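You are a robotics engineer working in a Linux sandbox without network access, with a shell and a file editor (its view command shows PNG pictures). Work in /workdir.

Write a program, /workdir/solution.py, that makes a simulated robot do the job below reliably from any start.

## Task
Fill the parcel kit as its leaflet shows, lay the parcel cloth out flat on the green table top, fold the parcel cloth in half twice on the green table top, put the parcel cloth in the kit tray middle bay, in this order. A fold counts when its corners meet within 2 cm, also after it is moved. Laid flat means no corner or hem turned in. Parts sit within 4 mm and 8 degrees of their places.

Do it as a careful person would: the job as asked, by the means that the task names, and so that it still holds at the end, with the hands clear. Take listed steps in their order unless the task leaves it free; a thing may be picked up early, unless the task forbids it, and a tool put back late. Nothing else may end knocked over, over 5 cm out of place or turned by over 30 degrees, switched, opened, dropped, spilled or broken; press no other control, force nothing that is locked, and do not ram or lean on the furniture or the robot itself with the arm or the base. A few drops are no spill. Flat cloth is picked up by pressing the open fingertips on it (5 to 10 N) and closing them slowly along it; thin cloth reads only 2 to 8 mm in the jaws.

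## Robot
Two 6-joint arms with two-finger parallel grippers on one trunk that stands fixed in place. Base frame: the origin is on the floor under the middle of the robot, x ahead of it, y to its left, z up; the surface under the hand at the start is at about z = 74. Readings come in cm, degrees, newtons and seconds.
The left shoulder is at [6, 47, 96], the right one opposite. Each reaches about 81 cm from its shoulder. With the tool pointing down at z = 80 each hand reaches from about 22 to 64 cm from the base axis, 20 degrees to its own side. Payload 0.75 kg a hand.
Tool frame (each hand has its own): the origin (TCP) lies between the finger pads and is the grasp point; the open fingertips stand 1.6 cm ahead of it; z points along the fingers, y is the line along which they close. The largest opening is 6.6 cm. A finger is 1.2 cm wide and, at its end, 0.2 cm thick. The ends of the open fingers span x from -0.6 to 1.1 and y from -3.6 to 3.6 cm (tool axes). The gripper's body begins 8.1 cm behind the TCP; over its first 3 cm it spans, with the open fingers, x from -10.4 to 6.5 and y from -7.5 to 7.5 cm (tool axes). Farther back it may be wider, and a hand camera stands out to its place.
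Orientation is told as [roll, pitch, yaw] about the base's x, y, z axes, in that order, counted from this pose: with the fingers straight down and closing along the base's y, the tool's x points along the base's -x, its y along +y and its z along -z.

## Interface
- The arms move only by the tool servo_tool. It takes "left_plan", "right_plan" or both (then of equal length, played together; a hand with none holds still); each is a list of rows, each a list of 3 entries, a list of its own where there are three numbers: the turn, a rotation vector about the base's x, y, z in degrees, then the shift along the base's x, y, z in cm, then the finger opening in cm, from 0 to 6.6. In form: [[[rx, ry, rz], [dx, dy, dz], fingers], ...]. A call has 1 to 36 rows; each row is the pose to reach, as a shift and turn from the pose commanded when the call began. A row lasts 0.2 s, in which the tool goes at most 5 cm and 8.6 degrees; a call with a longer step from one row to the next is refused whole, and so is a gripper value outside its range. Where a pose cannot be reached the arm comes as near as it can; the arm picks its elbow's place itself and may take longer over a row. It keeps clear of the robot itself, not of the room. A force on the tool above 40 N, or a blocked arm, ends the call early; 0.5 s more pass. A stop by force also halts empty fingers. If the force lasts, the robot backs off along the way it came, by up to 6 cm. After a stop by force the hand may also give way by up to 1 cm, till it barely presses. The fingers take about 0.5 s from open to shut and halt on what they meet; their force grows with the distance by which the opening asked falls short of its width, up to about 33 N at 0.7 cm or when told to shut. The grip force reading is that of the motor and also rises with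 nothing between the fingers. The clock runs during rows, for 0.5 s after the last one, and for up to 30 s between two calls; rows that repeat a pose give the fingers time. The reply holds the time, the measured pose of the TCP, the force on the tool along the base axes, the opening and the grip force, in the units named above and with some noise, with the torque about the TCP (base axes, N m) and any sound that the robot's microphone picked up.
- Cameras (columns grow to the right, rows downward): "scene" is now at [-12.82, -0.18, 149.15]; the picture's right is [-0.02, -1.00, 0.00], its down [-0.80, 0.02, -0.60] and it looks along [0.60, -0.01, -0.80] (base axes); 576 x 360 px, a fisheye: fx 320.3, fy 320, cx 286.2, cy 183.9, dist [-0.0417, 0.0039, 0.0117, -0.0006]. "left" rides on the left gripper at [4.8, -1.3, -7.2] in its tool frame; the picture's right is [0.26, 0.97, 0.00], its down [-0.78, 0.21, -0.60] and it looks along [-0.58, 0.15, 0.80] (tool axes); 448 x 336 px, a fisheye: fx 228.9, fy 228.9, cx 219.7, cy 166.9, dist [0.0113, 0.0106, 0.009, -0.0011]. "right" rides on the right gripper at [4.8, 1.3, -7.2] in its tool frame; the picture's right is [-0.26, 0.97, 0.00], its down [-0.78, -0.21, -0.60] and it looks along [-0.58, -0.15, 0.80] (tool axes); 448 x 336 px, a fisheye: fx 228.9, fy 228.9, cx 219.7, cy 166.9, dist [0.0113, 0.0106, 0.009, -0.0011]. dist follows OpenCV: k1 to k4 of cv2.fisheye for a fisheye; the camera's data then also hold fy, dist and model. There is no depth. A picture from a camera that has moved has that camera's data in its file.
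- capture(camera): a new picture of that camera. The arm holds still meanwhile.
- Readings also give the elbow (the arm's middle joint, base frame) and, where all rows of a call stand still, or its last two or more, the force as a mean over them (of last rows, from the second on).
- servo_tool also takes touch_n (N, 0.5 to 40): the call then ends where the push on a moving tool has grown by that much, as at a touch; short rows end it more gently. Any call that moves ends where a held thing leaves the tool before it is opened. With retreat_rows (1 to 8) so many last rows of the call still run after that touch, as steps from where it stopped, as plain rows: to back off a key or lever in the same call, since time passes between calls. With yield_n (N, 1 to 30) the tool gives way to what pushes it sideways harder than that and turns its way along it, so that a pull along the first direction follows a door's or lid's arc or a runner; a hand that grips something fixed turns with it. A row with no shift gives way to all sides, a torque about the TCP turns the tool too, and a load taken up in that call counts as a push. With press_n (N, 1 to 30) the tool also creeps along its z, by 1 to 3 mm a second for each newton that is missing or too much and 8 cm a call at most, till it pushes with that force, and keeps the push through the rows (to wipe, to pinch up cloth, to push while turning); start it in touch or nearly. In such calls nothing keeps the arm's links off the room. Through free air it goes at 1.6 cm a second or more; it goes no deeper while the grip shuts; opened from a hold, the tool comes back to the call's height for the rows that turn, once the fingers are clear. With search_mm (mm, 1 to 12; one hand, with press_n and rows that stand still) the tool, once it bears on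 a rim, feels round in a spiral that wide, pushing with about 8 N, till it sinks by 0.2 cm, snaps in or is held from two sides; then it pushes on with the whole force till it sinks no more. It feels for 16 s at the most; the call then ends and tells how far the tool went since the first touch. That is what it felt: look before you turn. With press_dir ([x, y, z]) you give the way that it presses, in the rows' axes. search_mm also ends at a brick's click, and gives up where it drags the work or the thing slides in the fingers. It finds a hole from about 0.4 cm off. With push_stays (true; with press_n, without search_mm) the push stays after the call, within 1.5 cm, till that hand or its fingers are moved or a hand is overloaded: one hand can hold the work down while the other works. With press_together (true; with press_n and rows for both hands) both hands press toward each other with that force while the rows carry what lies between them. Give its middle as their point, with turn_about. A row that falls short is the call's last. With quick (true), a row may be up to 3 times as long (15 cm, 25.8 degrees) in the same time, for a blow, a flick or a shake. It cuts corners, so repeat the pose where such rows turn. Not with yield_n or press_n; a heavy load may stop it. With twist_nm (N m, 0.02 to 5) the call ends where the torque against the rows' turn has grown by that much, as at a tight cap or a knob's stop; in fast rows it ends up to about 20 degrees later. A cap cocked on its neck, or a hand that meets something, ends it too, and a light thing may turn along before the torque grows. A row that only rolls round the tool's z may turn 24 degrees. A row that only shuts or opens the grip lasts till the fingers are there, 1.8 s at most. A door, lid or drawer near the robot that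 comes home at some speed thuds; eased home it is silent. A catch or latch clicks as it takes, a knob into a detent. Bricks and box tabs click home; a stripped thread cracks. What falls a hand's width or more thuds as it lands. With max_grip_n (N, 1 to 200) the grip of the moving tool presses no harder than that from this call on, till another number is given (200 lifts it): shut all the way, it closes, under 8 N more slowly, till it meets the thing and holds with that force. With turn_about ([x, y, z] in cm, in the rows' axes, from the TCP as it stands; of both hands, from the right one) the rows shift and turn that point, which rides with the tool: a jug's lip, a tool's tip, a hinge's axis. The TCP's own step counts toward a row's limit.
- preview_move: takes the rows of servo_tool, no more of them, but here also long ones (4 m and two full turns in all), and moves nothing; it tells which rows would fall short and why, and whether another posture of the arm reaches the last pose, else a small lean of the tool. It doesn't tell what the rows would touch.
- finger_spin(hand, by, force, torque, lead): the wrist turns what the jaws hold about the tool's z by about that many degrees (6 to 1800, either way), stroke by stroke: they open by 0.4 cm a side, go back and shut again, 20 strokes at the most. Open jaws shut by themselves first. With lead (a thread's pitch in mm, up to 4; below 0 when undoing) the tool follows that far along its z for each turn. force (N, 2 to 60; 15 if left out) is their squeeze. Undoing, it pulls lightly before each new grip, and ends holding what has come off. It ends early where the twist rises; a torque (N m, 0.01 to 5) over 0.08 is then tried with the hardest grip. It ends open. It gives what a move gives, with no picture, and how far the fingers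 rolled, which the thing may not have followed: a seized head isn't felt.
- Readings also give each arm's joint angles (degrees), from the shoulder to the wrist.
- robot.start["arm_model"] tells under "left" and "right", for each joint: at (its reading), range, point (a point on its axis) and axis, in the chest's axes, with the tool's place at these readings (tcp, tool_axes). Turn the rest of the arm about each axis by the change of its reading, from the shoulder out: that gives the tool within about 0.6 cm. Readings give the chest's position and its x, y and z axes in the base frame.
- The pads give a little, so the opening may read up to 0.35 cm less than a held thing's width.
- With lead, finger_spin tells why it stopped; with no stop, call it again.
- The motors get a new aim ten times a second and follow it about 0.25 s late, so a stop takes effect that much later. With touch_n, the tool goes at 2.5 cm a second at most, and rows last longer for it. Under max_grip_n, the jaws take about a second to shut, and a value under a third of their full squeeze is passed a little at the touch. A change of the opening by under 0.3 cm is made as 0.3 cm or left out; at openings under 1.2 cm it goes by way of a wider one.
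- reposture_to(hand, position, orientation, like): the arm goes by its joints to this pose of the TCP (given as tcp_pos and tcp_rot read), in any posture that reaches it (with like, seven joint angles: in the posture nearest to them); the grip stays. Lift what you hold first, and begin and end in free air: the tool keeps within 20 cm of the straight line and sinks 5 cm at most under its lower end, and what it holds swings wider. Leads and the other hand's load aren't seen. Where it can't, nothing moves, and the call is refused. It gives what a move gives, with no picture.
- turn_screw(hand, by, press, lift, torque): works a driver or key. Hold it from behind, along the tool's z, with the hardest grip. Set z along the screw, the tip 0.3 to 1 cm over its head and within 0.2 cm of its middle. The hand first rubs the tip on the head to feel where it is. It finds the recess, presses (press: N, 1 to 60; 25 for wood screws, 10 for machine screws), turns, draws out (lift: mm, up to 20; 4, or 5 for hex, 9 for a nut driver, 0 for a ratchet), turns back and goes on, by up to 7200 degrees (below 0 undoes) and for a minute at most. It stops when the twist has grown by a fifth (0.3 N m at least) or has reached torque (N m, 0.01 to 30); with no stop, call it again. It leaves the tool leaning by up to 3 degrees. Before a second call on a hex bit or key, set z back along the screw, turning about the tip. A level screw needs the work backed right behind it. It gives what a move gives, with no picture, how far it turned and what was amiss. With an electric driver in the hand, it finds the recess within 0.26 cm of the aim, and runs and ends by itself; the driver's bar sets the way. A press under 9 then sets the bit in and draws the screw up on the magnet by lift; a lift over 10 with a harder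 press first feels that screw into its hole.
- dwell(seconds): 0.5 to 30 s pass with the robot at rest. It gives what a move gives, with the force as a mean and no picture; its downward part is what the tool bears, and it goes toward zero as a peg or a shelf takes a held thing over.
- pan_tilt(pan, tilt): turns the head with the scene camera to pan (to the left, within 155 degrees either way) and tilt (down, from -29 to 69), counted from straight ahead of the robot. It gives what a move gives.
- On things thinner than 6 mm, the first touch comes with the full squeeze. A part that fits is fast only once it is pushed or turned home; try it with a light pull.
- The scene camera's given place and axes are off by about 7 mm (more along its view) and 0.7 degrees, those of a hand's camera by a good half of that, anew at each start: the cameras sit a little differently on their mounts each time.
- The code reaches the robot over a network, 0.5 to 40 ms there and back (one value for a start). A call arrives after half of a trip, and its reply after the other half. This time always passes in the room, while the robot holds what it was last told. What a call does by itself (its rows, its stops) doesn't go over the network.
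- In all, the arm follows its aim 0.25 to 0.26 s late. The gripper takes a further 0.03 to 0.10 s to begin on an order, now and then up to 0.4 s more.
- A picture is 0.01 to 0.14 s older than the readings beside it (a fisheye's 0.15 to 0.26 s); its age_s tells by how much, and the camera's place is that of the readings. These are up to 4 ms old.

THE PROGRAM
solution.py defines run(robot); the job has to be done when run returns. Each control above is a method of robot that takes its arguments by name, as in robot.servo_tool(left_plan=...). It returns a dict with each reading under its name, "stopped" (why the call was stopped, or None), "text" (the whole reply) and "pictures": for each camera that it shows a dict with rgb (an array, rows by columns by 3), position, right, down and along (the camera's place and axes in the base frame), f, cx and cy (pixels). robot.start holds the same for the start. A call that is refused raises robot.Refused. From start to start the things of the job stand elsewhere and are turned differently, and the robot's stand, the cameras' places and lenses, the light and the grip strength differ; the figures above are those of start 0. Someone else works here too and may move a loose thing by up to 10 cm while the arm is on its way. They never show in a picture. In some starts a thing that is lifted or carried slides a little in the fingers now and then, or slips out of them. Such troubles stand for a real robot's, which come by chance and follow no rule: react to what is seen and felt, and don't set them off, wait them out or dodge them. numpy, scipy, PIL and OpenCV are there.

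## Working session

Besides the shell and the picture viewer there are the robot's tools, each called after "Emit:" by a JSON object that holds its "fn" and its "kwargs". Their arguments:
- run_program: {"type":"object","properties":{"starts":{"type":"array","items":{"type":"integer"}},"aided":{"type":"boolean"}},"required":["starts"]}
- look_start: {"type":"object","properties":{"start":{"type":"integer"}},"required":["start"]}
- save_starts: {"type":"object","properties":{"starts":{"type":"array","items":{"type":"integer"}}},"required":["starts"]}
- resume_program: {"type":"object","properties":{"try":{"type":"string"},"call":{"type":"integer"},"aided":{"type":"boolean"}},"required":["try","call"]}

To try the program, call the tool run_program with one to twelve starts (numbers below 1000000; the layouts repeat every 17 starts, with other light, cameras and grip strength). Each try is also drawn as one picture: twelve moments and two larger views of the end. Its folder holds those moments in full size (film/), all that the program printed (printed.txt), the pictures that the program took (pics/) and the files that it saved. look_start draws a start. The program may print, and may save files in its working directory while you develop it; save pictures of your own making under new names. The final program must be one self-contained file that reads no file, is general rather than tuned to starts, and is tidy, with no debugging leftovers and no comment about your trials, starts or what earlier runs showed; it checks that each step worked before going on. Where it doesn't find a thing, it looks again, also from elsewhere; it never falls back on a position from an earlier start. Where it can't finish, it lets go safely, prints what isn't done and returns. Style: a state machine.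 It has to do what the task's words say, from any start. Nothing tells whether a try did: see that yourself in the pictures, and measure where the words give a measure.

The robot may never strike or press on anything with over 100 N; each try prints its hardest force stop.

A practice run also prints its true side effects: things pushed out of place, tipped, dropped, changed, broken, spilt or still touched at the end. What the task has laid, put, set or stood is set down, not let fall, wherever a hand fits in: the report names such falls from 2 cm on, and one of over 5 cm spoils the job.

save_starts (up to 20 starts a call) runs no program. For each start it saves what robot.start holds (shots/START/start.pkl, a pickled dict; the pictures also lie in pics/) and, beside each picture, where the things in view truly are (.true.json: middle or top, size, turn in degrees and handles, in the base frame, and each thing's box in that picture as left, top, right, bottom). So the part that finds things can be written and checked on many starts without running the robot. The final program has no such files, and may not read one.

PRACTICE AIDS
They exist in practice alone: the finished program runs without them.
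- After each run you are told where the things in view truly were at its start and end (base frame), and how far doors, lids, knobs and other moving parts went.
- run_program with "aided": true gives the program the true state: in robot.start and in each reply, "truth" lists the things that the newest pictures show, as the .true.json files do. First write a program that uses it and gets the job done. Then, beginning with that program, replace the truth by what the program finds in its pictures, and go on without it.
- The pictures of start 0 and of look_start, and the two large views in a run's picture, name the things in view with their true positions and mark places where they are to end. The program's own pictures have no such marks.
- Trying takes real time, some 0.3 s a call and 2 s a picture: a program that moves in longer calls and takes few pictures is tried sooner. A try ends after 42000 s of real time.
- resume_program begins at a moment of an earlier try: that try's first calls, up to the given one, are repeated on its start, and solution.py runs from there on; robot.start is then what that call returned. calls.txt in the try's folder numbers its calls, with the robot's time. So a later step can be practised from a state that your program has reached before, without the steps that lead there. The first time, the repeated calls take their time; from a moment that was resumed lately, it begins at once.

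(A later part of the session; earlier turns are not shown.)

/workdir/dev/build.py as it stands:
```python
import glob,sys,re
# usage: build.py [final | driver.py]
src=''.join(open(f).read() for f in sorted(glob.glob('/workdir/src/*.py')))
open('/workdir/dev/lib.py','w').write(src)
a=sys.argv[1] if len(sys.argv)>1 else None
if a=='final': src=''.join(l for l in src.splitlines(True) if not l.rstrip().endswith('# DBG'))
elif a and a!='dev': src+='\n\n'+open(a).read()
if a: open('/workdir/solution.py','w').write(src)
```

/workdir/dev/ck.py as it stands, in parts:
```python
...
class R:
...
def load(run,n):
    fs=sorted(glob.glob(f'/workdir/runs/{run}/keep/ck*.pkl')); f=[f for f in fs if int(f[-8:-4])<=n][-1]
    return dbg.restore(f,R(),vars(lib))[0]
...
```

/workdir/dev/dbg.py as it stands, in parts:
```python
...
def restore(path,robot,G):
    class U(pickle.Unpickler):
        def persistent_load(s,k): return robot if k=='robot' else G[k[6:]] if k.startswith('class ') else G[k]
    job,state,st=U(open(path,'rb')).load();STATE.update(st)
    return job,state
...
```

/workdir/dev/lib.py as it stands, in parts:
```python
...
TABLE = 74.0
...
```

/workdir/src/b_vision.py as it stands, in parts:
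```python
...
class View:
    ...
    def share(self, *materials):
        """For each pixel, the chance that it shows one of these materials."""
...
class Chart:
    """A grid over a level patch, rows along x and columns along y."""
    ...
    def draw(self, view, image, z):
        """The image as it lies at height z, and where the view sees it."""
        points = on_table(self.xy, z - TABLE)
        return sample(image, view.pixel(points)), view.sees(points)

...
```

```bash
cd /workdir && cat src/g_cloth.py && cat src/e_outline.py
```

```text
# ---------------------------------------------------------------- handling cloth

LEANS = np.array([np.zeros(3)] + [angle * axis for angle in (12, 24, 36, 48) for axis in ring(12)])


def trailing(end, away, length, drag, slack=0.0):
    """Stops that lay hanging cloth down so that it trails from just short of end in the direction away.

    Its tail is dragged a little; the slack is piled up halfway along.
    """
    shares, piled = np.array([[1.0, 1.0, 0.75, 0.5, 0.5, 0.25, 0.1], [1, 1, 1, 1, 0, 0, 0]])[..., None]
    length -= slack
    stops = (end + ((length + drag) * shares - 0.09 * length * np.sin(np.pi * shares)) * away
             + (length * shares + slack * piled + 0.7) * Z)
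    stops[0] += 2.5 * Z
    return stops


def upright_yaw(T):
    return heading(swing(T[:3, 2], -Z) @ T[:3, 1]) - 90


class Grab:
    """A pinch: the open fingertips stand about a point, and the hand moves on by its draw while they shut.

    They close along a heading, give or take the slack. The cloth is then carried through the stops (places for
    the fingertips, with the hand's spins about the vertical) to the landing, a pinch that is undone.
    """

    def __init__(self, point, closing, opening, draw=np.zeros(3), slack=0):
        self.point, self.closing, self.opening, self.draw, self.slack = point, closing, opening, draw, slack
        self.stops, self.spins, self.landing = (), (), None

    @property
    def shut(self):
        return self.point + self.draw


def nip(corner, along, across, opening, angle, margins):
    """The pinch that gathers a corner and leaves the rest of the cloth lying; its edges run along and across.

    The fingers close at this angle to the first edge, and start so far in from the corner.
    """
    a, b = opening / 2 * turn(2, angle)[:2, 0]
    draw = a * along + b * across
    return Grab(corner + margins[0] * along + margins[1] * across + draw, heading(a * along - b * across), opening, draw)


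class Hands:
    """Pinches cloth with one hand or both, carries it and lays it down."""

    def __init__(self, rig, cloth):
        self.rig, self.cloth = rig, cloth

    @property
    def holding(self):
        return [arm for arm in self.rig.arms if arm.grip == 0 and not arm.load and arm.width > 0.07]

    # ------------------------------------------------------------ planning

    def stances(self, arm, point, yaw):
        """Poses and costs for holding the fingertips at a point."""
        R = np.array([rot(lean) for lean in LEANS]) @ tool(yaw)
        poses = pose(point - R @ PAD, R)
        return poses, (norm(LEANS) / 30) ** 2 + self.rig.effort(arm, poses, poses, 1.5, [self.cloth])

    def footings(self, arm, grab, yaw):
        """For each yaw about this one: that yaw, and poses and costs for the shut fingers, with both tips down."""
        pitches = np.arange(-48, 49, 4)
        for off in range(-grab.slack, grab.slack + 1, 15):
            R = tool(yaw + off, pitches)
            poses = pose(grab.point - R @ PAD, R)
            poses[:, 2, 3] += grab.point[2] - lowest_tip(poses)
            efforts = self.rig.effort(arm, poses, shifted(poses, 5 * Z), grab.opening, [self.cloth])
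            if grab.draw.any():
                poses = shifted(poses, grab.draw)
                efforts = np.maximum(efforts, self.rig.effort(arm, poses, poses, 1.5, [self.cloth]))
            yield yaw + off, poses, (pitches / 28) ** 2 + (off / 25) ** 2 + efforts

    def pinches(self, arm, grab):
        return [entry for flip in (-90, 90) for entry in self.footings(arm, grab, grab.closing + flip)
                if np.isfinite(entry[2]).any()]

    def landings(self, arm, grab, yaw):
        """Poses and costs for undoing this pinch, for a hand that comes with about this yaw."""
        _, poses, costs = zip(*self.footings(arm, grab, yaw + wrap(grab.closing + 90 - yaw, 180)))
        return np.concatenate(poses), np.concatenate(costs)

    def ease(self, arm, grab):
        return min((costs.min() for _, _, costs in self.pinches(arm, grab)), default=np.inf)

    def courses(self, arm, grab):
        """For each yaw at which the hand can pinch: the poses and costs at the pinch, each stop and the landing."""
        for yaw, poses, costs in self.pinches(arm, grab):
            last = [self.landings(arm, grab.landing, yaw + grab.spins[-1])] if grab.landing else []
            course = [(poses, costs)]
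            for stop, spin in zip(grab.stops, grab.spins):
                if all(np.isfinite(costs).any() for _, costs in course + last):
                    course.append(self.stances(arm, stop, yaw + spin))
            if all(np.isfinite(costs).any() for _, costs in course + last):
                yield course + last

    def together(self, choices, before):
        """The cheapest cost and poses, one of each hand's choices, that keep the hands apart."""
        ranked = []
        for arm, (poses, costs) in choices.items():
            if before:
                jumps = np.abs(arm.ik(poses)[0] - arm.ik(before[arm])[0]).max(1)
                costs = np.where(jumps < 150, costs + norm(poses[:, :3, 2] - before[arm][:3, 2]), np.inf)
            best = np.argsort(costs)[:min(28, np.isfinite(costs).sum())]
            centres, radii = arm.balls(poses[best], 2.5)
            ranked.append([(costs[k], poses[k], (own, radii)) for k, own in zip(best, centres)])
        for entries in sorted(itertools.product(*ranked), key=lambda entries: sum(e[0] for e in entries)):
            if len(entries) == 1 or apart(entries[0][2], entries[1][2]) > 2.0:
                return sum(e[0] for e in entries), {arm: e[1] for arm, e in zip(choices, entries)}
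        return np.inf, None

    def plan(self, grabs):
        """The cost, and the hands' poses at the pinch, each stop and the landing."""
        def least(courses):
            return sum(costs.min() * (0.2 if k else 1) for course in courses for k, (_, costs) in enumerate(course))

        best = (np.inf, None)
        options = itertools.product(*(list(self.courses(arm, grab)) for arm, grab in grabs.items()))
        for courses in sorted(options, key=least)[:25]:
            total, plan = 0, []
            for choices in zip(*courses):
                if max(total, least(courses)) < best[0]:
                    cost, poses = self.together(dict(zip(grabs, choices)), plan and plan[-1])
                    total += cost * (0.2 if plan else 1)
                    plan.append(poses)
            if len(plan) == len(courses[0]) and total < best[0]:
                best = (total, plan)
        return best

    def onward(self, stops, landings=None):
        """The poses that take the hands on through these stops, and to their landings; None if there are none."""
        yaws = {arm: upright_yaw(arm.tcp) for arm in stops}
        steps = [{arm: self.stances(arm, point, yaws[arm]) for arm, point in zip(stops, points)}
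                 for points in zip(*stops.values())]
        if landings:
            steps.append({arm: self.landings(arm, grab, yaws[arm]) for arm, grab in landings.items()})
        plan = [{arm: arm.tcp for arm in stops}]
        for choices in steps:
            plan.append(self.together(choices, plan[-1])[1])
            if not plan[-1]:
                return None
        return plan[1:]

    # ------------------------------------------------------------ moving

    def hover(self, grabs, poses):
        for arm, grab in grabs.items():
            arm.grip = grab.opening
        above = {arm: shifted(T, 5 * Z - grabs[arm].draw) for arm, T in poses.items()}
        goals = {arm: arm.park for arm in self.rig.arms if norm(pos(arm.tcp) - pos(arm.park)) > 3} | above
        crowded = len(above) == 2 and apart(*(arm.balls(T, OPEN) for arm, T in above.items())) < 7
        if crowded:
            middle = np.mean([pos(T) for T in above.values()], 0)
            goals = {arm: shifted(T, 1.5 * unit(pos(T) - middle) + 5 * unit(arm.shoulder - pos(T)) + 3 * Z)
                     for arm, T in above.items()}
        self.rig.go_all(goals)
        if crowded:
            self.rig.glide({arm: [T] for arm, T in above.items()})

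    def press(self, poses, force):
        """Presses the fingertips down at these poses; gives the poses at which they bear."""
        def push(poses):
            self.rig.must({arm: np.array([arm.pressing(arm.ik(T)[0], share * force) for share in (0, 0.4, 0.8, 1)])
                           for arm, T in poses.items()}, free=False)

        self.rig.glide({arm: [shifted(T, 0.3 * Z)] for arm, T in poses.items()}, 0.6, free=False)
        push(poses)
        gaps = {arm: arm.tcp[2, 3] - T[2, 3] for arm, T in poses.items()}
        others = {arm: shifted(poses[arm], (gap - 0.1 * (gap > 0)) * Z) for arm, gap in gaps.items() if abs(gap - 0.05) > 0.25}
        if others:
            push(others)
        log('pressed', [(pos(a.tcp) - pos(T), a.force, a.tcp[2, 1] * 57, a.tcp[2, 0] * 57) for a, T in poses.items()])  # DBG
        return poses | others

    def stroke(self, poses, moves, openings, force):
        """Presses the fingertips down and draws them along, while they slowly go to these openings."""
        poses = self.press(poses, force)
        rows = int(max(abs(openings[arm] - arm.width) for arm in poses) / 0.35) + 1
        shares = np.linspace(0, 1, rows + 1)[1:, None]
        paths = {arm: np.array([arm.pressing(q, force) for q in arm.ik(shifted(T, shares * moves[arm]))[0]])
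                 for arm, T in poses.items()}
        self.rig.must(paths, free=False, openings=openings, max_grip_n=200)
        log('stroked', [(pos(a.tcp) - pos(T) - moves[a], a.force, a.width) for a, T in poses.items()])  # DBG

    def lift(self, arms, height):
        """Raises the fingertips to this height, whether or not the pleats stay in them."""
        for _ in range(2):
            paths = {arm: self.rig.way(arm, [shifted(arm.tcp, (TABLE + height - lowest_tip(arm.tcp)) * Z)], 0.9)
                     for arm in arms}
            if not self.rig.follow(paths, free=False):
                break
        log('lifted', [a.width for a in arms])  # DBG

    def take(self, grabs, poses, least=0.12, force=9):
        """Pinches until each hand holds cloth of at least this thickness."""
        for attempt in range(4):
            starts = {arm: shifted(T, -grabs[arm].draw) for arm, T in poses.items()}
            self.rig.glide({arm: [shifted(T, Z)] for arm, T in starts.items()})
            self.stroke(starts, {arm: grabs[arm].draw for arm in poses}, dict.fromkeys(poses, 0), force + attempt)
            self.lift(poses, 2.0)
            poses = {arm: T for arm, T in poses.items() if arm.width < (least if attempt < 2 else 0.07)}
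            if not poses:
                return
            for arm in poses:
                grabs[arm].opening = min(OPEN, grabs[arm].opening + 0.5)
            if any(grabs[arm].draw.any() for arm in poses):
                self.undo(grabs, poses)
            else:
                self.rig.fingers({arm: grabs[arm].opening for arm in poses})
        raise Retry("a pinch caught no cloth")

    def carry(self, plan, step=2.0):
        if not plan:
            raise Retry("the hands cannot carry the cloth that way")
        self.rig.glide({arm: [poses[arm] for poses in plan] for arm in plan[0]}, step, free=False)
        if len(self.holding) < len(plan[0]):
            raise Retry("the cloth has left the fingers")

    def stretch(self, poses):
        """Draws the hands apart along y until the cloth holds them back; tells how far apart they are then."""
        left, right = self.rig.arms
        for _ in range(22):
            poses = {left: shifted(poses[left], 0.8 * Y), right: shifted(poses[right], -0.8 * Y)}
            self.carry([poses], 1.0)
            span = norm(apply(left.tcp, PAD) - apply(right.tcp, PAD))
            if (poses[left] - poses[right] - left.tcp + right.tcp)[1, 3] > 0.6 or span > 41:
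                break
        return span

    def undo(self, grabs, poses):
        """Opens the fingers while they press, which smooths their pleats out again."""
        self.stroke(poses, {arm: -grabs[arm].draw for arm in poses}, {arm: grabs[arm].opening for arm in poses},
                    dbg.V.get('undo', 6))
        self.rig.glide({arm: [shifted(arm.tcp, 1.5 * Z)] for arm in poses}, 0.8, free=False)

    def lay(self, grabs, plan):
        """Carries the cloth along the plan, undoes the pinches at its end, and draws the hands back."""
        self.carry(plan and plan[:-1] + [{arm: shifted(T, up * Z) for arm, T in plan[-1].items()} for up in (2.4, 0.9)], 1.7)
        dbg.shots(self, 'landing')  # DBG
        self.undo(grabs, plan[-1])
        self.rig.glide({arm: [shifted(arm.tcp, 7 * Z)] for arm in grabs})

    def release(self, arms):
        self.rig.fingers({arm: 4.0 for arm in arms}, step=1.5)
        self.rig.glide({arm: [shifted(arm.tcp, 2 * Z), shifted(arm.tcp, 9 * Z)] for arm in arms}, 1.8)

# ---------------------------------------------------------------- seeing the cloth

LONG, SHORT = 41.5, 29.1


class Corner:
    """A tip of the cloth's outline, the heading into the cloth there, and how like a free corner it is."""

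    def __init__(self, point, inward, score):
        self.point, self.inward, self.score = on_table(point), inward, score


class Outline:
    """What some views show of the cloth on the table."""

    STEP = 0.2

    def __init__(self, views, front):
        chart = self.chart = Chart((front + 0.3, -48), (front + 58, 40), self.STEP)
        total, weights = 0, 1e-6
        for view in views:
            values, seen = chart.draw(view, view.covered(), TABLE + 0.15)
            weight = seen * (view.lens[0] / norm(on_table(chart.xy) - view.eye)) ** 2 * (4 - 3 * values)
            total, weights = total + weight * values, weights + weight
        self.values, self.seen = np.float32(total / weights), np.uint8(weights > 1e-3)
        self.mask = largest(cv2.morphologyEx(np.uint8(self.values > 0.5), cv2.MORPH_OPEN, np.ones((3, 3))), 3)
        self.area = self.mask.sum() * self.STEP ** 2
        if self.area < 25:
            raise Retry("the cloth is not in view")
        cells = cv2.findContours(np.uint8(self.mask), cv2.RETR_EXTERNAL, cv2.CHAIN_APPROX_NONE)[0][0][:, 0, ::-1]
        rim = chart.place(np.vstack([cells, cells[:1]]))
        arcs = np.r_[0, np.cumsum(norm(np.diff(rim, axis=0)))]
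        rim = np.stack([np.interp(np.arange(0, arcs[-1], self.STEP), arcs, column) for column in rim.T], -1)
        self.rim = sum(np.roll(rim, k, 0) for k in (-1, 0, 1)) / 3
        self.sure = self.at(cv2.erode(self.seen, np.ones((5, 5)), borderValue=0), self.rim) > 0
        self.middle = on_table(chart.xy[self.mask].mean(0))

    def at(self, image, points):
        return sample(image, self.chart.cell(points)[..., ::-1])

    def corners(self):
        """The tips of the outline, the likeliest corners first."""
        rim, count = self.rim, len(self.rim)
        sides, bows, straights, gaps = [], [], [], []
        for sense in (1, -1):
            arcs = rim[(np.arange(count)[:, None] + sense * np.arange(4, 50)) % count]
            side = unit(arcs[:, 12:17].mean(1) - arcs[:, :3].mean(1))
            across = side[:, ::-1] * (1, -1)
            offsets = np.abs(((arcs - arcs[:, :3].mean(1)[:, None]) * across[:, None]).sum(-1))
            sides.append(side)
            bows.append(offsets[:, :18].max(1))
            straights.append(np.cumprod(offsets < 0.3 + 0.015 * np.arange(46), 1).mean(1))
            gaps.append(((rim - arcs[:, :3].mean(1)) * across).sum(-1))
        angles = np.degrees(np.arccos(np.clip((sides[0] * sides[1]).sum(-1), -1, 1)))
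        inward = unit(sides[0] + sides[1])
        scores = (np.exp(-0.5 * ((angles - 88) / 16) ** 2) / (1 + (np.hypot(*bows) / 0.45) ** 2)
                  / (1 + (np.hypot(*gaps) / 0.35) ** 2) * (0.3 + 0.7 * np.sqrt(straights[0] * straights[1])))
        scores = np.maximum(scores * (0.12 + 0.88 * self.sure), 0.04 * (1 - angles / 160))
        scores *= self.at(np.uint8(self.mask), rim + 1.5 * inward) > 0
        corners = []
        while scores.max() > 0.005:
            k = scores.argmax()
            corners.append(Corner(rim[k] - 0.15 * inward[k], heading(inward[k]), scores[k]))
            scores[norm(rim - rim[k]) < 3] = 0
        return corners

    def border(self, a, b, shares, reach):
        """How far the border lies to the right of the line from a to b, at these shares of it; nan where unseen."""
        steps = np.linspace(-reach, reach, 81)
        points = (a + shares[:, None] * (b - a))[:, None] + steps[:, None] * np.cross(unit(b - a), Z)
        values = self.at(self.values, points)
        inside = np.minimum.accumulate(np.maximum.accumulate(values[:, ::-1], 1)[:, ::-1], 1)
        known = (self.at(self.seen, points) > 0).all(1) & (inside[:, 0] > 0.9) & (inside[:, -1] < 0.1)
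        return np.where(known, reach * (2 * inside.mean(1) - 1), np.nan)

    def tip(self, corner, one, other, span, reach):
        """Where the two edges meet that leave about this corner in these directions; None if they are not seen."""
        shares = np.linspace(0.1, 1, 28)
        for reach in (reach, 0.7):
            moves = []
            for along, inward in ((one, other), (other, one)):
                ends = (corner, corner + span * along)
                line = (*ends, shares) if np.cross(along, inward)[2] > 0 else (*ends[::-1], 1 - shares)
                moves.append(straight(shares, self.border(*line, reach))[0] * inward)
            corner = corner - sum(moves)
            if np.isnan(corner).any():
                return None
        return corner

    def hem(self, a, b):
        """The share of the straight way from a to b that runs along the rim."""
        return (norm(np.linspace(a, b, 25)[:, None, :2] - self.rim).min(1) < 1.2).mean()

    def quad(self):
        """The corners, anticlockwise, at which the outline's four straight sides meet."""
        corners = on_table(cv2.boxPoints(cv2.minAreaRect(np.float32(self.rim))))
        corners = corners[np.argsort(heading(corners - corners.mean(0)))]
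        shares = np.linspace(0.12, 0.88, 30)
        for reach in (2.0, 0.8):
            lines = []
            for a, b in zip(corners, np.roll(corners, -1, 0)):
                ends = straight(shares, self.border(a, b, shares, reach))
                a, b = np.array([a, b]) + np.nan_to_num(ends)[:, None] * np.cross(unit(b - a), Z)
                lines.append(np.cross([*a[:2], 1], [*b[:2], 1]))
            meets = np.cross(np.roll(lines, 1, 0), lines)
            corners = on_table(meets[:, :2] / meets[:, 2:])
        return corners

    def fault(self, size, over, under, flat):
        """What keeps the outline from being a rectangle of this size, within these margins; None if nothing."""
        quad = self.quad()
        sides = norm(np.roll(quad, -1, 0) - quad)
        misses = sides - np.tile(size if sides[0] > sides[1] else size[::-1], 2)
        polygon = np.float32(quad[:, :2])
        depths = np.array([cv2.pointPolygonTest(polygon, point, True) for point in self.rim[self.sure].tolist()])
        clear = norm(self.rim[self.sure][:, None] - polygon).min(1) > 4
        sharp = [corner.point for corner in self.corners() if corner.score > 0.06]
        tips = [min((norm(point - corner) for point in sharp), default=np.inf) for corner in quad]
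        log('shape', sides, 'area', self.area / np.prod(size), cv2.contourArea(polygon) / np.prod(size), 'depths', depths.min(), depths[clear].max(), 'tips', tips, 'sure', self.sure.mean())  # DBG
        if misses.max() > over or misses.min() < -under:
            return f"it measures {sides[::2].mean():.1f} by {sides[1::2].mean():.1f} cm"
        if max(-depths.min(), depths[clear].max()) > (1.6 if flat else 2.5):
            return "a side is not straight"
        if flat and max(tips) > 1.8:
            return "a corner is turned in"
        if flat and cv2.contourArea(polygon) < 0.945 * np.prod(size):
            return "it is wrinkled"
        return None


def straight(shares, values):
    """The values at shares 0 and 1 of a straight line through the known values, outliers left aside."""
    known = np.isfinite(values)
    if known.sum() < 4:
        return np.full(2, np.nan)
    factors, values = np.stack([1 - shares, shares], -1)[known], values[known]
    ends = np.full(2, np.median(values))
    for scale in (0.6, 0.3, 0.2, 0.2):
        weights = 1 / (1 + ((values - factors @ ends) / scale) ** 2)
        ends = np.linalg.solve(factors.T * weights @ factors + 0.02 * np.array([[1, -1], [-1, 1]]), factors.T @ (weights * values))
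    return ends
```

```bash
cd /workdir && cat src/h_cloth.py
```

```text
# ---------------------------------------------------------------- laying out, folding and stowing the cloth

class Cloth:
    """Spreads the cloth by its corners, folds it twice, and lays it in the tray."""

    SIZES = ((LONG, SHORT), (SHORT, LONG / 2), (LONG / 2, SHORT / 2))
    DUTIES = ("the cloth is not laid flat", "its first fold is not made", "its second fold is not made",
              "it is not in the middle bay")

    def __init__(self, rig, finder):
        self.rig, self.finder = rig, finder
        self.hands = Hands(rig, finder.cloth)
        self.outline = self.expected = None
        self.lengthwise = self.tail = self.stack = None
        self.rounds = self.folds = self.misses = self.stage = 0

    @property
    def board(self):
        """Where the leaflet begins, behind the place for the cloth."""
        return apply(self.finder.leaflet.T, [[0, -LEAFLET.WIDTH / 2, 0], [0, 8, 0]])[:, 0].min()

    @property
    def wall(self):
        """Where the tray begins, to the right of the place for the cloth."""
        return apply(self.finder.tray.T, TRAY.pieces()[0])[:, 1].max()

    # ------------------------------------------------------------ looking

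    def picture(self, arm=None):
        view = self.rig.picture(arm)
        for thing in (self.finder.leaflet, self.finder.tray):
            for piece in thing.shape.pieces():
                view.hide(apply(thing.T, piece), 2)
        dbg.view(self, view)  # DBG
        return view

    def seen(self, *views):
        return Outline(views, self.finder.front)

    def look(self):
        """Looks at the cloth from both sides, and again wherever its border was hidden."""
        rig, finder = self.rig, self.finder
        points, self.expected = self.expected, None
        for arm in rig.arms:
            arm.grip = OPEN
        if points is None:
            rig.park(*rig.arms)
            finder.overview()
            points = self.seen(self.picture()).rim[::10]
        middle, views = points.mean(0), []
        wanted = {arm: points[np.sign(arm.shoulder[1]) * (points - middle)[:, 1] > -3] for arm in rig.arms}
        for distance in (36, 30, 38):
            goals = {arm: rig.viewpoint(arm, on_table((own.min(0) + own.max(0)) / 2), distance,
                                        pitches=(-15, -30, -45, 0), points=on_table(own)) for arm, own in wanted.items()}
            goals = {arm: T for arm, T in goals.items() if T is not None}
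            crowded = len(goals) == 2 and apart(*(arm.balls(T, OPEN) for arm, T in goals.items())) < 4
            for group in [{arm: T} for arm, T in goals.items()] if crowded else [goals]:
                rig.go_all(({rig.other(arm): rig.other(arm).park for arm in group} if crowded else {}) | group)
                views += [self.picture(arm) for arm in group]
            scene = self.picture()
            self.outline = self.seen(scene, *views)
            hidden = self.outline.rim[~self.outline.sure]
            if len(hidden) < 12:
                break
            hidden = hidden[norm(hidden - hidden[len(hidden) // 2]) < 15]
            wanted = {min(rig.arms, key=lambda arm: norm(arm.shoulder[:2] - hidden.mean(0))): hidden}
        finder.cloth.shape, finder.cloth.T = Heap(self.outline.chart, self.outline.mask), np.eye(4)
        dbg.outline(self, [scene] + views)  # DBG

    def approach(self, grabs, poses):
        """Brings the hands over their pinches, makes sure that the cloth still lies as it did, and gives what they see."""
        self.hands.hover(grabs, poses)
        now = self.seen(*map(self.picture, grabs))
        inner = cv2.erode(np.uint8(self.outline.mask), np.ones((7, 7))) > 0
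        gone = (inner & (now.seen > 0) & (now.values < 0.2)).sum() * Outline.STEP ** 2
        log('gone', gone)  # DBG
        if gone > 15:
            raise Retry("the cloth has been moved")
        return now

    def left_behind(self, corner, along, across):
        """Whether a layer still lies at a corner that has been lifted."""
        view = self.picture()
        points = corner + mesh(np.linspace(0.5, 3.3, 8), np.linspace(0.5, 6, 12)) @ (along, across)
        share = (sample(view.covered(), view.pixel(points)) * view.sees(points)).mean()
        log('behind', share, view.sees(points).mean()); dbg.shots(self, 'peek'); share = dbg.behind(corner, self.folds, share)  # DBG
        return share > 0.15

    def inspect(self):
        """Tells the step that the cloth is ready for."""
        self.look()
        margins = ((1.2, 2.4), (2.2, 3.5), (2.8, 3.5))[self.folds]
        fault = self.outline.fault(self.SIZES[self.folds], *margins, self.folds == 0)
        if fault and self.folds and dbg.V.get('go on'): log('FAULT', fault); fault = None  # DBG
        if fault:
            print(f"the cloth is not {'folded well' if self.folds else 'flat'} yet: {fault}")
            self.folds = self.misses = 0
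        self.stage = 0 if fault else self.folds + 1
        return "spread" if fault else "fold" if self.folds < 2 else "stow"

    # ------------------------------------------------------------ spreading

    def pairs(self):
        """Pairs of corners, the most promising first."""
        found = []
        for a, b in itertools.combinations(self.outline.corners()[:7], 2):
            line = b.point - a.point
            value = (0.12 + a.score) * (0.12 + b.score)
            if max(abs(wrap(a.inward - heading(line))), abs(wrap(b.inward - heading(-line)))) < 25:
                value *= 0.35
            elif self.outline.hem(a.point, b.point) > 0.85 and norm(line) > 22:
                value *= 5 if norm(line) > 36 else 2.5
            if self.lengthwise is not None and abs(wrap(heading(line) - self.lengthwise, 180)) < 20:
                value *= 3
            if self.tail is not None:
                value *= 1.25 ** sum((c.point - self.outline.middle) @ self.tail > 4 for c in (a, b))
            if norm(line) > 17:
                found.append((value, a, b))
        return sorted(found, key=lambda entry: -entry[0])

    @staticmethod
    def corner_grab(corner):
        return Grab(corner.point + 2.3 * turn(2, corner.inward)[:, 0], corner.inward + 90, 4.2,
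                    slack=30 if corner.score > 0.2 else 45)

    def lift_plan(self, corners):
        """The grabs that bring two corners up side by side, and to which side the cloth will trail from them."""
        left, right = self.rig.arms
        grabs = {arm: self.corner_grab(corner) for arm, corner in corners.items()}
        line, middle = grabs[left].point - grabs[right].point, (grabs[left].point + grabs[right].point) / 2
        body = sum(c.score * turn(2, c.inward)[:, 0] for c in corners.values()) + 0.02 * (self.outline.middle - middle)
        sense, swivel = np.sign(np.cross(body, line)[2]), wrap(90 - heading(line))
        shares = np.array([0, 0.33, 0.66, 1])
        centres = middle + shares[:, None] * (on_table((36, 6)) - middle) + (7 + 25 * shares[:, None]) * Z
        for arm, side in ((left, 1), (right, -1)):
            spin = np.clip(wrap(90 - 90 * sense - 45 * side * sense - corners[arm].inward - swivel), -50, 50)
            grabs[arm].stops = [*(centres + side * 0.46 * turn(2, shares * swivel) @ line),
                                on_table((35 - 12 * sense, 9 + 18 * side), 1)]
            grabs[arm].spins = np.r_[shares, 1] * (swivel + spin)
        return grabs, sense

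    def choose(self):
        """The best pair of corners that the hands can take: grabs, plan and side; None if there is none."""
        left, right = self.rig.arms
        pairs, ease, options = self.pairs(), {}, []
        for value, a, b in pairs:
            for corners in ({left: a, right: b}, {left: b, right: a}):
                for key in corners.items():
                    if key not in ease:
                        ease[key] = self.hands.ease(key[0], self.corner_grab(key[1]))
                if unit(corners[left].point - corners[right].point)[1] > -0.45 and value > 0.18 * pairs[0][0]:
                    options.append((sum(ease[key] for key in corners.items()) / 4 - np.log(value), corners))
        for cost, corners in sorted(options, key=lambda entry: entry[0])[:4]:
            if np.isfinite(cost):
                grabs, sense = self.lift_plan(corners)
                effort, plan = self.hands.plan(grabs)
                log('pair', cost, effort, sense, [(a.name, c.point[:2], c.inward, c.score) for a, c in corners.items()])  # DBG
                if plan:
                    return grabs, plan, sense
        return None

    def hang(self, tips):
        """How far the cloth hangs down from the hand on whose side it is shorter."""
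        view, lengths = self.picture(), []
        for tip, other in (tips, tips[::-1]):
            drops = np.arange(45, 15, -0.5)
            points = tip + np.arange(0, 5)[:, None, None] * unit(other - tip) - drops[:, None] * Z
            covered = (sample(view.covered(), view.pixel(points)) * view.sees(points)).mean(0) > 0.3
            lengths.append(drops[covered.argmax()] if covered.any() else SHORT - 2.3)
        log('hang', lengths)  # DBG
        return np.clip(min(lengths), 22, LONG - 1)

    def spread(self):
        """Lifts two corners, stretches the cloth between them and lays it down trailing."""
        hands = self.hands
        self.rounds += 1
        choice = self.choose()
        if not choice or self.rounds % 6 == 0:
            return "fetch"
        grabs, plan, sense = choice
        self.approach(grabs, plan[0])
        hands.take(grabs, plan[0])
        self.finder.cloth.T = None
        hands.carry(plan[1:-1], 2.5)
        self.lay_out(hands.stretch(plan[-2]), sense)
        return "inspect"

    def lay_out(self, span, sense):
        """Lays down the cloth that hangs between the hands, trailing from them along x with this sense."""
        rig, hands, front = self.rig, self.hands, self.finder.front
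        sides = dict(zip(rig.arms, (Y, -Y)))
        long_side = 32.5 < span < 40
        length = SHORT - 3 if span < 40 else 23.0
        if span <= 32.5:
            hands.carry(hands.onward({arm: [on_table((35, 4), 44) + span / 2 * side] for arm, side in sides.items()}), 2.5)
            length = self.hang([apply(arm.tcp, PAD) for arm in rig.arms])
        depth = min(length + 3, SHORT)
        near = np.clip(self.board - SHORT - 4.4, front + 1.3, max(22, front + 1.3)) + (SHORT - depth) / 2
        drag = 3.0 if sense > 0 else np.clip(near - 18.8, 1, 3)
        for back, aside in itertools.product((0, 1.5, 3.5), (0, -2.5, 3)):
            middle = on_table((near + depth / 2, max(9.3 if span > 32.5 else 6, self.wall + 8 + span / 2) + aside))
            end = middle - sense * (depth / 2 - 3 - back) * X
            way = trailing(end, sense * X, length, drag, length + 3 - depth)
            draws = {arm: 1.5 * (sense * X - side) for arm, side in sides.items()}
            landings = {arm: Grab(end + span / 2 * side - draws[arm], upright_yaw(arm.tcp) + 90, 4.6, draws[arm], 30)
                        for arm, side in sides.items()}
            plan = hands.onward({arm: way + span / 2 * side for arm, side in sides.items()}, landings)
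            if plan:
                break
        log('lay', span, sense, near, length, back, aside, plan and list(plan[-1].values()))  # DBG
        hands.lay(landings, plan)
        self.tail = sense * X
        self.lengthwise = 90 if long_side else 0 if length > 35 and span > 22 else None
        self.expect(middle, X * depth, Y * max(span + 6, 34))

    def expect(self, middle, one, other):
        """Notes a rectangle as the place where the cloth should now be."""
        shares = mesh(*[np.linspace(-0.54, 0.54, 7)] * 2)
        points = (middle + shares[np.abs(shares).max(1) > 0.5] @ (one, other))[:, :2]
        self.expected = np.maximum(points, (self.finder.front + 0.8, -np.inf))

    def fetch(self):
        """Brings the cloth within reach of both hands, or shakes it up, by taking it with one."""
        rig, hands, options = self.rig, self.hands, []
        middle, shake = self.outline.middle, self.rounds % 6 == 0
        for corner, arm in itertools.product(self.outline.corners()[:7], rig.arms):
            grab = self.corner_grab(corner)
            lead = unit(on_table((36, 3)) - middle)
            end = on_table((36, 3), 1) + 9 * lead
            grab.stops = [grab.point + 6 * Z, *([on_table((33, 3 - 8 * arm.sign), 44)] * shake), end + 6 * Z, end]
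            grab.spins = np.zeros(len(grab.stops))
            options.append((hands.ease(arm, grab) / 3 - 3 * unit(corner.point - middle) @ lead - corner.score, arm, grab))
        for _, arm, grab in sorted(options, key=lambda entry: entry[0])[:6]:
            plan = hands.plan({arm: grab})[1]
            if plan:
                log('fetch', arm.name, grab.point, grab.stops[-1])  # DBG
                self.approach({arm: grab}, plan[0])
                hands.take({arm: grab}, plan[0])
                self.finder.cloth.T = self.lengthwise = self.tail = None
                hands.carry(plan[1:], 2.5)
                hands.release([arm])
                return "inspect"
        raise Retry("no hand reaches the cloth")

    def put_down(self):
        """After a mishap: lowers what the hands still hold onto the middle of the table, and frees them."""
        rig, hands = self.rig, self.hands
        arms, self.expected = hands.holding, None
        for arm in rig.arms:
            if arm not in arms:
                rig.fingers({arm: max(arm.width, 3.0)})
                rig.rise(arm)
        if len(arms) == 1:
            rig.park(rig.other(arms[0]))
        tips = np.array([apply(arm.tcp, PAD) for arm in arms])
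        if arms and (tips[:, 2].max() > TABLE + 4 or tips[:, 1].max() < self.wall):
            middle, height = tips.mean(0), tips[:, 2].max() - TABLE
            offsets = (tips - middle) * (1, 1, 0)
            offsets *= 15 / max(15, norm(offsets[0]))
            lifts = [on_table(middle, 36), on_table((38, 2), 36)] * int(middle[1] < self.wall + 5)
            for x, y in ((29, 6), (33, 9), (27, 0), (36, 3)):
                way = np.array((lifts or [on_table((42, y), min(height, 36))])
                               + [on_table((x + 7, y), min(height, 36) / 2 + 1), on_table((x, y), 1)])
                plan = hands.onward({arm: way + offset for arm, offset in zip(arms, offsets)})
                if plan:
                    hands.carry(plan)
                    break
            self.lengthwise = self.tail = None
        if arms:
            hands.release(arms)

    # ------------------------------------------------------------ folding

    def ends(self, corners, angles):
        """The pinches at the two corners of an end; the first corner and angle are the left hand's."""
        opening, margin = ((4.6, 0.8), (5.5 + 0.5 * min(self.misses, 2), 1.1))[self.folds]
        across = unit(corners[0] - corners[1])
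        return {arm: nip(corner, np.cross(across, Z), inward, opening, angle, (margin, margin + 0.8 * (1 - angle / 45)))
                for arm, corner, inward, angle in zip(self.rig.arms, corners, (-across, across), angles)}

    def tail_ways(self, tail, angles):
        """For each hand, stops that let the cloth's tail down, drag its corners to tail, and lay half of it out."""
        length, ways = self.SIZES[self.folds][0], {}
        touch = max(-4.5, self.finder.front + 0.9 - tail[0, 0])
        for corner, (arm, grab) in zip(tail, self.ends(tail, angles).items()):
            hang = length - (grab.shut - corner) @ X
            stops = [(touch, hang + 5), (touch, hang + 0.7), (0.22 * hang + 5.8, 0.78 * hang),
                     (length / 2 + 1.5, hang - length / 2 + 0.5)]
            ways[arm] = on_table((corner[0], grab.shut[1])) + np.array(stops) @ (X, Z)
        return ways

    def fold_grabs(self, corners, angles, tail):
        """The grabs that lift these corners, swivel them side by side, lay the tail down and land on it."""
        grabs, landings, ways = self.ends(corners, angles), self.ends(tail, angles), self.tail_ways(tail, angles)
        across = unit(corners[0] - corners[1])
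        peek = corners.mean(0) + 4 * np.cross(across, Z) + 7 * Z
        shares, swivel = np.array([0, 0.33, 0.66, 1]), wrap(90 - heading(across))
        for arm, grab in grabs.items():
            top = np.r_[28, tail[:, 1].mean(), ways[arm][0, 2]]
            lifts = peek + shares[:, None] * (top - peek) + turn(2, shares * swivel) @ (grab.shut - corners.mean(0))
            grab.stops, grab.spins = np.vstack([lifts, ways[arm]]), swivel * np.r_[shares, 1, 1, 1, 1]
            grab.landing = landings[arm]
        return grabs

    def fold_ways(self):
        """Ways to fold, each with what speaks against it: the corners to lift, their pinches' angles, the tail's place."""
        quad, width = self.outline.quad(), self.SIZES[self.folds][1]
        sides = np.roll(quad, -1, 0) - quad
        for k in range(4):
            tip = self.outline.tip(quad[k], unit(sides[k]), -unit(sides[k - 1]), 5, 1.8)
            quad[k] = quad[k] if tip is None else tip
        x = max((np.clip(self.board - 24, 24.3, 25), 27.5)[self.folds], self.finder.front + 3.7)
        angles, places = (((45, 22, 0), (5, 8, 2)), ((25, 12, 0), (-1.5, 1, -4)))[self.folds]
        angles = dbg.V.get('angles', (angles, angles))[self.folds]  # DBG
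        for k in range(int(norm(sides[0]) > norm(sides[1])), 4, 2):
            corners = quad[[k, k - 3]]
            able = [[(rank, angle) for rank, angle in enumerate(angles)
                     if self.hands.pinches(arm, self.ends(corners, (angle, angle))[arm])] for arm in self.rig.arms]
            for choice in itertools.product(*able, enumerate(places)) if unit(sides[k])[1] < 0.55 else ():
                ranks, (left, right, y) = zip(*choice)
                yield np.dot(ranks, (2, 2, 1.5)), corners, (left, right), on_table([(x, y + width / 2), (x, y - width / 2)])

    def tail_corners(self, guesses, reach):
        """The corners of the tail as the head sees them near these guesses; None unless both lie flat."""
        now, corners = self.seen(self.picture()), []
        for guess, side in zip(guesses, (Y, -Y)):
            rim = on_table(now.rim[norm(now.rim - guess[:2]) < reach])
            point = rim[(rim @ (side - X)).argmax()] if len(rim) else guess
            tip = now.tip(point, X, -side, 5.5, 1.2)
            log('tail', point[:2], tip)  # DBG
            if tip is not None and norm(tip - point) < 1.0:
                corners.append(tip)
        dbg.status('tail')  # DBG
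        return np.array(corners) if len(corners) == 2 else None

    def lay_tail(self, tail, angles):
        """Lays the tail of the hanging cloth down until it lies well; gives its corners."""
        hands, width = self.hands, self.SIZES[self.folds][1]
        for attempt in range(4):
            place = tail + 0.7 * attempt * X
            plan = hands.onward(self.tail_ways(place, angles))
            hands.carry(plan and plan[:1])
            self.rig.call("dwell", seconds=0.8)
            hands.carry(plan[1:], 1.6)
            corners = self.tail_corners(place, 7)
            if corners is not None and abs(norm(corners[0] - corners[1]) - width) < 1.5 + 0.5 * attempt:
                return corners
        raise Retry("the tail of the cloth does not lie down flat")

    def fold(self):
        """Lifts one end by its corners, lays the other end down first, and brings the corners onto its corners."""
        rig, hands, best = self.rig, self.hands, (np.inf,)
        for drawback, *way in sorted(self.fold_ways(), key=lambda way: way[0]):
            if best[0] > drawback + 7:
                grabs = self.fold_grabs(*way)
                cost, plan = hands.plan(grabs)
                log('fold way', way[0][:, :2].round(1).tolist(), way[1], way[2].mean(0)[:2], cost)  # DBG
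                best = min(best, (cost + drawback, plan, grabs, *way), key=lambda entry: entry[0])
        if len(best) == 1:
            print("the hands do not reach an end of the cloth")
            self.folds = 0
            return "spread"
        _, plan, grabs, corners, angles, tail = best
        log('fold plan', angles, [list(p.values()) for p in (plan[0], plan[-1])])  # DBG
        across = unit(corners[0] - corners[1])
        along, inwards = np.cross(across, Z), (-across, across)
        now, poses = self.approach(grabs, plan[0]), dict(plan[0])
        for k, arm in enumerate(rig.arms):
            tip = now.tip(corners[k], along, inwards[k], 4, 1.2)
            log('hover tip', corners[k][:2], tip)  # DBG
            if tip is not None:
                poses[arm], corners[k] = shifted(poses[arm], tip - corners[k]), tip
        dbg.status('before fold')  # DBG
        hands.take(grabs, poses, (0.12, 0.27)[self.folds], 9 + self.folds + min(self.misses, 2))
        dbg.shots(self, 'taken')  # DBG
        hands.carry(plan[1:2])
        k = (corners @ self.stack).argmax() if self.folds else 0
        if self.folds and self.left_behind(corners[k], along, inwards[k]):
            return self.put_back(grabs, poses)
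        self.finder.cloth.T = None
        hands.carry(plan[2:5], 2.2)
        self.close(grabs, self.lay_tail(tail, angles), angles)
        self.stack = (Y, -Y)[k] * self.folds - X
        self.folds, self.misses = self.folds + 1, 0
        return "inspect"

    def close(self, grabs, corners, angles):
        """Rolls the upper half over, and lets its corners go on these corners of the tail."""
        hands, (length, width) = self.hands, self.SIZES[self.folds]
        shares = np.array([[0.72], [0.48]])
        ends = {arm: grab.shut + Z for arm, grab in self.ends(corners, angles).items()}
        hands.carry(hands.onward({arm: end + (apply(arm.tcp, PAD) - end) * (shares - 0.1 * np.sin(np.pi * shares) * X)
                                  for arm, end in ends.items()}), 1.6)
        again = self.tail_corners(corners, 3)
        corners = corners if again is None else again
        landings = self.ends(corners, angles)
        plan = hands.onward({arm: [grab.shut + 1.5 * X + 4 * Z] for arm, grab in landings.items()}, landings)
        log('close', corners[:, :2].round(2).tolist(), plan and list(plan[-1].values()))  # DBG
        for arm, landing in landings.items():
            landing.opening = grabs[arm].opening
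        hands.lay(landings, plan)
        dbg.shots(self, 'folded')  # DBG
        self.expect(corners.mean(0) + length / 4 * X, length / 2 * X, width * Y)

    def put_back(self, grabs, poses):
        """Undoes pinches that have left a layer behind."""
        print("a layer of the cloth was left behind")
        self.hands.lay(grabs, [poses])
        self.expected, self.misses = self.outline.rim[::10], self.misses + 1
        return "inspect"

    # ------------------------------------------------------------ stowing

    def stow(self):
        """Takes the packet next to its four corners, which keeps them together, and trails it into the middle bay."""
        rig, hands, finder, arm = self.rig, self.hands, self.finder, self.rig.right
        quad = self.outline.quad()
        finder.follow(finder.tray, rig.picture())
        k = (quad @ self.stack).argmax()
        corner, middle = quad[k], quad.mean(0)
        across, along = unit(np.array(sorted((quad[k - 1] - corner, quad[k - 3] - corner), key=norm)))
        pinches = ((0, (1.4, 4.5)), (45, (1.3, 1.3)), (90, (2.6, 1.4)))
        pinches = dbg.V.get('stow', pinches)  # DBG
        options = []
        for number, sense in itertools.product(range(len(pinches)), (1, -1)):
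            grab = nip(corner, along, across, OPEN, *pinches[(self.misses + number) % len(pinches)])
            swivel = wrap(heading(sense * finder.tray.T[:, 0]) - heading(along))
            R, away = turn(2, swivel), unit(middle - grab.shut)
            hang = ((quad - grab.shut) @ away).max()
            place = apply(finder.tray.T, (TRAY.FLOOR + 0.2) * Z) + R @ (grab.point - middle)
            grab.landing = Grab(place, grab.closing + swivel, OPEN, R @ grab.draw)
            way = trailing(grab.landing.shut, R @ away, hang, -1.5)
            up = grab.shut + 0.4 * hang * away
            high = [on_table(point, hang + 14) for point in (up, (up + way[0]) / 2, way[0])]
            grab.stops = np.array([grab.shut + 5 * away + 9 * Z, on_table(up, hang + 5), *high, *way])
            grab.spins = swivel * np.r_[0, 0, 0.2, 0.6, np.ones(len(way) + 1)]
            cost, plan = hands.plan({arm: grab})
            log('stow way', number, sense, cost)  # DBG
            options.append((cost + 6 * number + abs(swivel) / 180, plan, {arm: grab}))
        _, plan, grabs = min(options, key=lambda entry: entry[0])
        if not plan:
            raise Retry("the right hand cannot take the packet to the tray")
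        log('stow', corner, grabs[arm].point, grabs[arm].closing, [plan[0][arm], plan[-1][arm]])  # DBG
        self.approach(grabs, plan[0])
        hands.take(grabs, plan[0], 0.3, 11)
        dbg.shots(self, 'taken')  # DBG
        hands.carry(plan[1:2])
        if self.left_behind(corner, along, across):
            return self.put_back(grabs, plan[0])
        finder.cloth.T = None
        hands.carry(plan[2:7])
        dbg.shots(self, 'hanging')  # DBG
        hands.lay({arm: grabs[arm].landing}, plan[7:])
        return "check"

    def check(self):
        """Looks whether the packet lies in the middle bay, inside its walls."""
        rig, tray = self.rig, self.finder.tray
        floor = apply(tray.T, mesh(np.linspace(-7, 7, 15), np.linspace(-5, 5, 11), [TRAY.FLOOR + 1]))
        walls = apply(tray.T, TRAY.lines[np.abs(TRAY.lines[:, 1]) < 10, :3])
        goal = rig.viewpoint(rig.right, pos(tray.T), 28, pitches=(-30, -15, -45, 0), points=walls)
        if goal is not None:
            rig.go(rig.right, goal)
        view = rig.picture(rig.right)
        filled, covered = ((sample(view.share("cloth", "white", "tinted"), view.pixel(points)) > 0.5)[view.sees(points)]
                           for points in (floor, walls))
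        log('check', filled.sum(), len(filled), covered.sum(), len(covered)); dbg.view(self, view, 'check'); dbg.status('stowed')  # DBG
        if filled.sum() < 0.4 * len(filled) + 1:
            raise Retry("the packet is not in the middle bay")
        self.stage = len(self.DUTIES)
        return "finish"
```

```bash
cd /workdir && cat > /tmp/h1.py <<'EOF'
import sys; sys.path.insert(0,'/workdir/dev')
from ck import *
import os
ims=[]
for d in sorted(glob.glob('/workdir/runs/014_*')):
    run=os.path.basename(d)
    fs=sorted(glob.glob(d+'/keep/ck*.pkl'))
    for f in fs:
        job,state=dbg.restore(f,R(),vars(lib))
        if state=='take': break
    F=job.finder
    chart=Chart((14,-85),(85,80),.5)
    rgb,seen=chart.draw(F.scene,F.scene.rgb,TABLE+1)
    v,_=chart.draw(F.scene,F.scene.share("cloth","white","tinted"),TABLE+1)
    g,_=chart.draw(F.scene,F.scene.share("table"),TABLE+1)
    im=rgb.copy(); im[~seen]//=3; im[(v>.4)&seen]=(255,0,255)
    ims.append(np.ascontiguousarray(im[::-1,::-1])); print(run,F.front,F.low,F.high)
Image.fromarray(np.vstack([np.hstack(ims[i:i+4]) for i in (0,4,8)])).save('/workdir/pics/a.png')
EOF
python3 dev/build.py >/dev/null; python3 /tmp/h1.py
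```

```text
014_start17 17.9 [ 18.5  -67.36] [75. 66.]
014_start18 21.86 [ 20.36 -76.6 ] [75.   57.08]
014_start19 17.9 [ 18.5  -71.65] [75.  61.7]
014_start20 17.9 [ 18.5 -80. ] [75.   51.14]
014_start21 21.2 [ 19.7 -80. ] [75.   46.52]
014_start22 17.9 [ 18.5 -80. ] [75.   51.47]
014_start24 17.9 [ 18.5  -71.98] [75.   61.04]
014_start25 20.54 [ 19.04 -77.92] [75.   55.76]
014_start26 21.2 [ 19.7  -77.26] [75.   56.75]
014_start28 17.9 [ 18.5  -76.93] [75.   56.42]
014_start29 21.2 [ 19.7  -77.59] [75.   56.09]
014_start31 20.54 [ 19.04 -76.6 ] [75.   56.42]
```

View /workdir/pics/a.png

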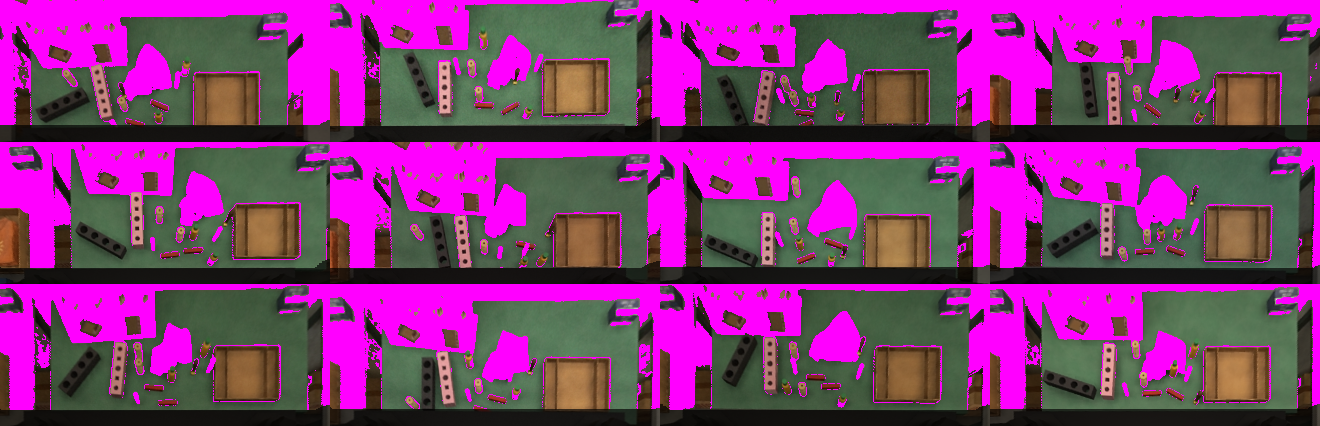

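```bash
cd /workdir && cat src/c_calib.py | sed -n 1,58p; cat > /tmp/h2.py <<'EOF'
import sys; sys.path.insert(0,'/workdir/dev')
from ck import *
import os
O=[]
for d in sorted(glob.glob('/workdir/runs/014_*')):
    job=load(os.path.basename(d),150)
    for a in job.rig.arms: O.append(a.offsets)
O=np.array(O); print(O.std(0),O.min(0),O.max(0)); a=job.rig.right; print(a.crank,a.low,a.high)
st=pickle.load(open('/workdir/shots/0/start.pkl','rb')); print(st['arm_model']['right']['range'])
EOF
python3 /tmp/h2.py; grep -n "set down\|no free" runs/014_*/log.txt | grep -v STATE | wc -l
```

```text
# ---------------------------------------------------------------- calibration

class Calibration:
    """Joint offsets and camera mounts, fitted to sightings of the tray and the blocks."""

    def __init__(self, arms, scene):
        self.arms = arms
        self.mounts = [arm.mount for arm in arms]
        self.given_scene = self.scene = scene
        self.spread = np.r_[np.tile([1.5, 2, 2, 3.5, 3, 4] + [0.4] * 6, 2), [0.7] * 6]
        self.errors = np.zeros(30)
        self.forget()

    def forget(self):
        self.marks, self.sightings, self.misfit = {}, [], np.zeros(0)

    def frame(self, view):
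        return view.arm.fk(view.q + view.arm.offsets) @ view.arm.mount if view.arm else self.scene

    def add(self, view, shape, fit):
        floor = np.diag([0.08] * 3 + [0.03] * 3) ** 2
        doubt = inv(fit.information / 0.6 ** 2 + 1e-3 * np.eye(6)) + floor
        self.marks.setdefault(shape, pose([*pos(fit.T)[:2], shape.top], turn(2, heading(fit.T[:, 0]))))
        self.sightings.append((view, view.frame, shape, fit.T, np.linalg.cholesky(inv(doubt)).T))

    def adopt(self, x):
        self.errors = x[:30]
        for arm, mount, e in zip(self.arms, self.mounts, x[:24].reshape(2, 12)):
            arm.offsets, arm.mount = e[:6], mount @ pose(e[9:], rot(e[6:9]))
        self.scene = self.given_scene @ pose(x[27:30], rot(x[24:27]))
        for shape, (mx, my, yaw) in zip(list(self.marks), x[30:].reshape(-1, 3)):
            self.marks[shape] = pose([mx, my, shape.top], turn(2, yaw))

    def solve(self):
        views, frames, shapes, seen, weights = zip(*self.sightings)
        frames, seen, weights = np.array(frames), np.array(seen), np.array(weights)

        def misses(x):
            self.adopt(x)
            cameras = {view: self.frame(view) for view in set(views)}
            T = frames @ inv(np.array([cameras[v] for v in views])) @ np.array([self.marks[s] for s in shapes])
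            E = T[:, :3, :3] @ seen[:, :3, :3].swapaxes(1, 2)
            spin = np.degrees(E[:, (2, 0, 1), (1, 2, 0)] - E[:, (1, 2, 0), (2, 0, 1)]) / 2
            return np.einsum("nij,nj->ni", weights, np.hstack([spin, pos(T) - pos(seen)]))

        def residuals(x):
            r = misses(x)
            square = (r ** 2).sum(1, keepdims=True) + 1e-9
            return np.r_[(r * np.sqrt(scale * np.log1p(square / scale) / square)).ravel(), x[:30] / self.spread]

        x = np.r_[self.errors, np.ravel([[*pos(T)[:2], heading(T[:, 0])] for T in self.marks.values()])]
        for scale in (2000, 12):
            x = least_squares(residuals, x, max_nfev=12).x
        self.misfit = norm(misses(x))
        for view in set(views):
            view.frame = self.frame(view)


[1.07 0.4  0.49 2.56 1.46 2.42] [-2.72 -0.54 -1.51 -3.83 -3.5  -5.76] [1.69 1.09 0.62 7.14 2.53 3.49]
11.223354264763145 [-100.  -98.   21. -110.   14. -169.] [110.  64. 160. 110. 120. 169.]
[[-175.0, 175.0], [-104.0, 70.0], [0.0, 0.0], [2.0, 178.0], [-175.0, 175.0], [-105.0, 126.0], [-175.0, 175.0]]
104
```

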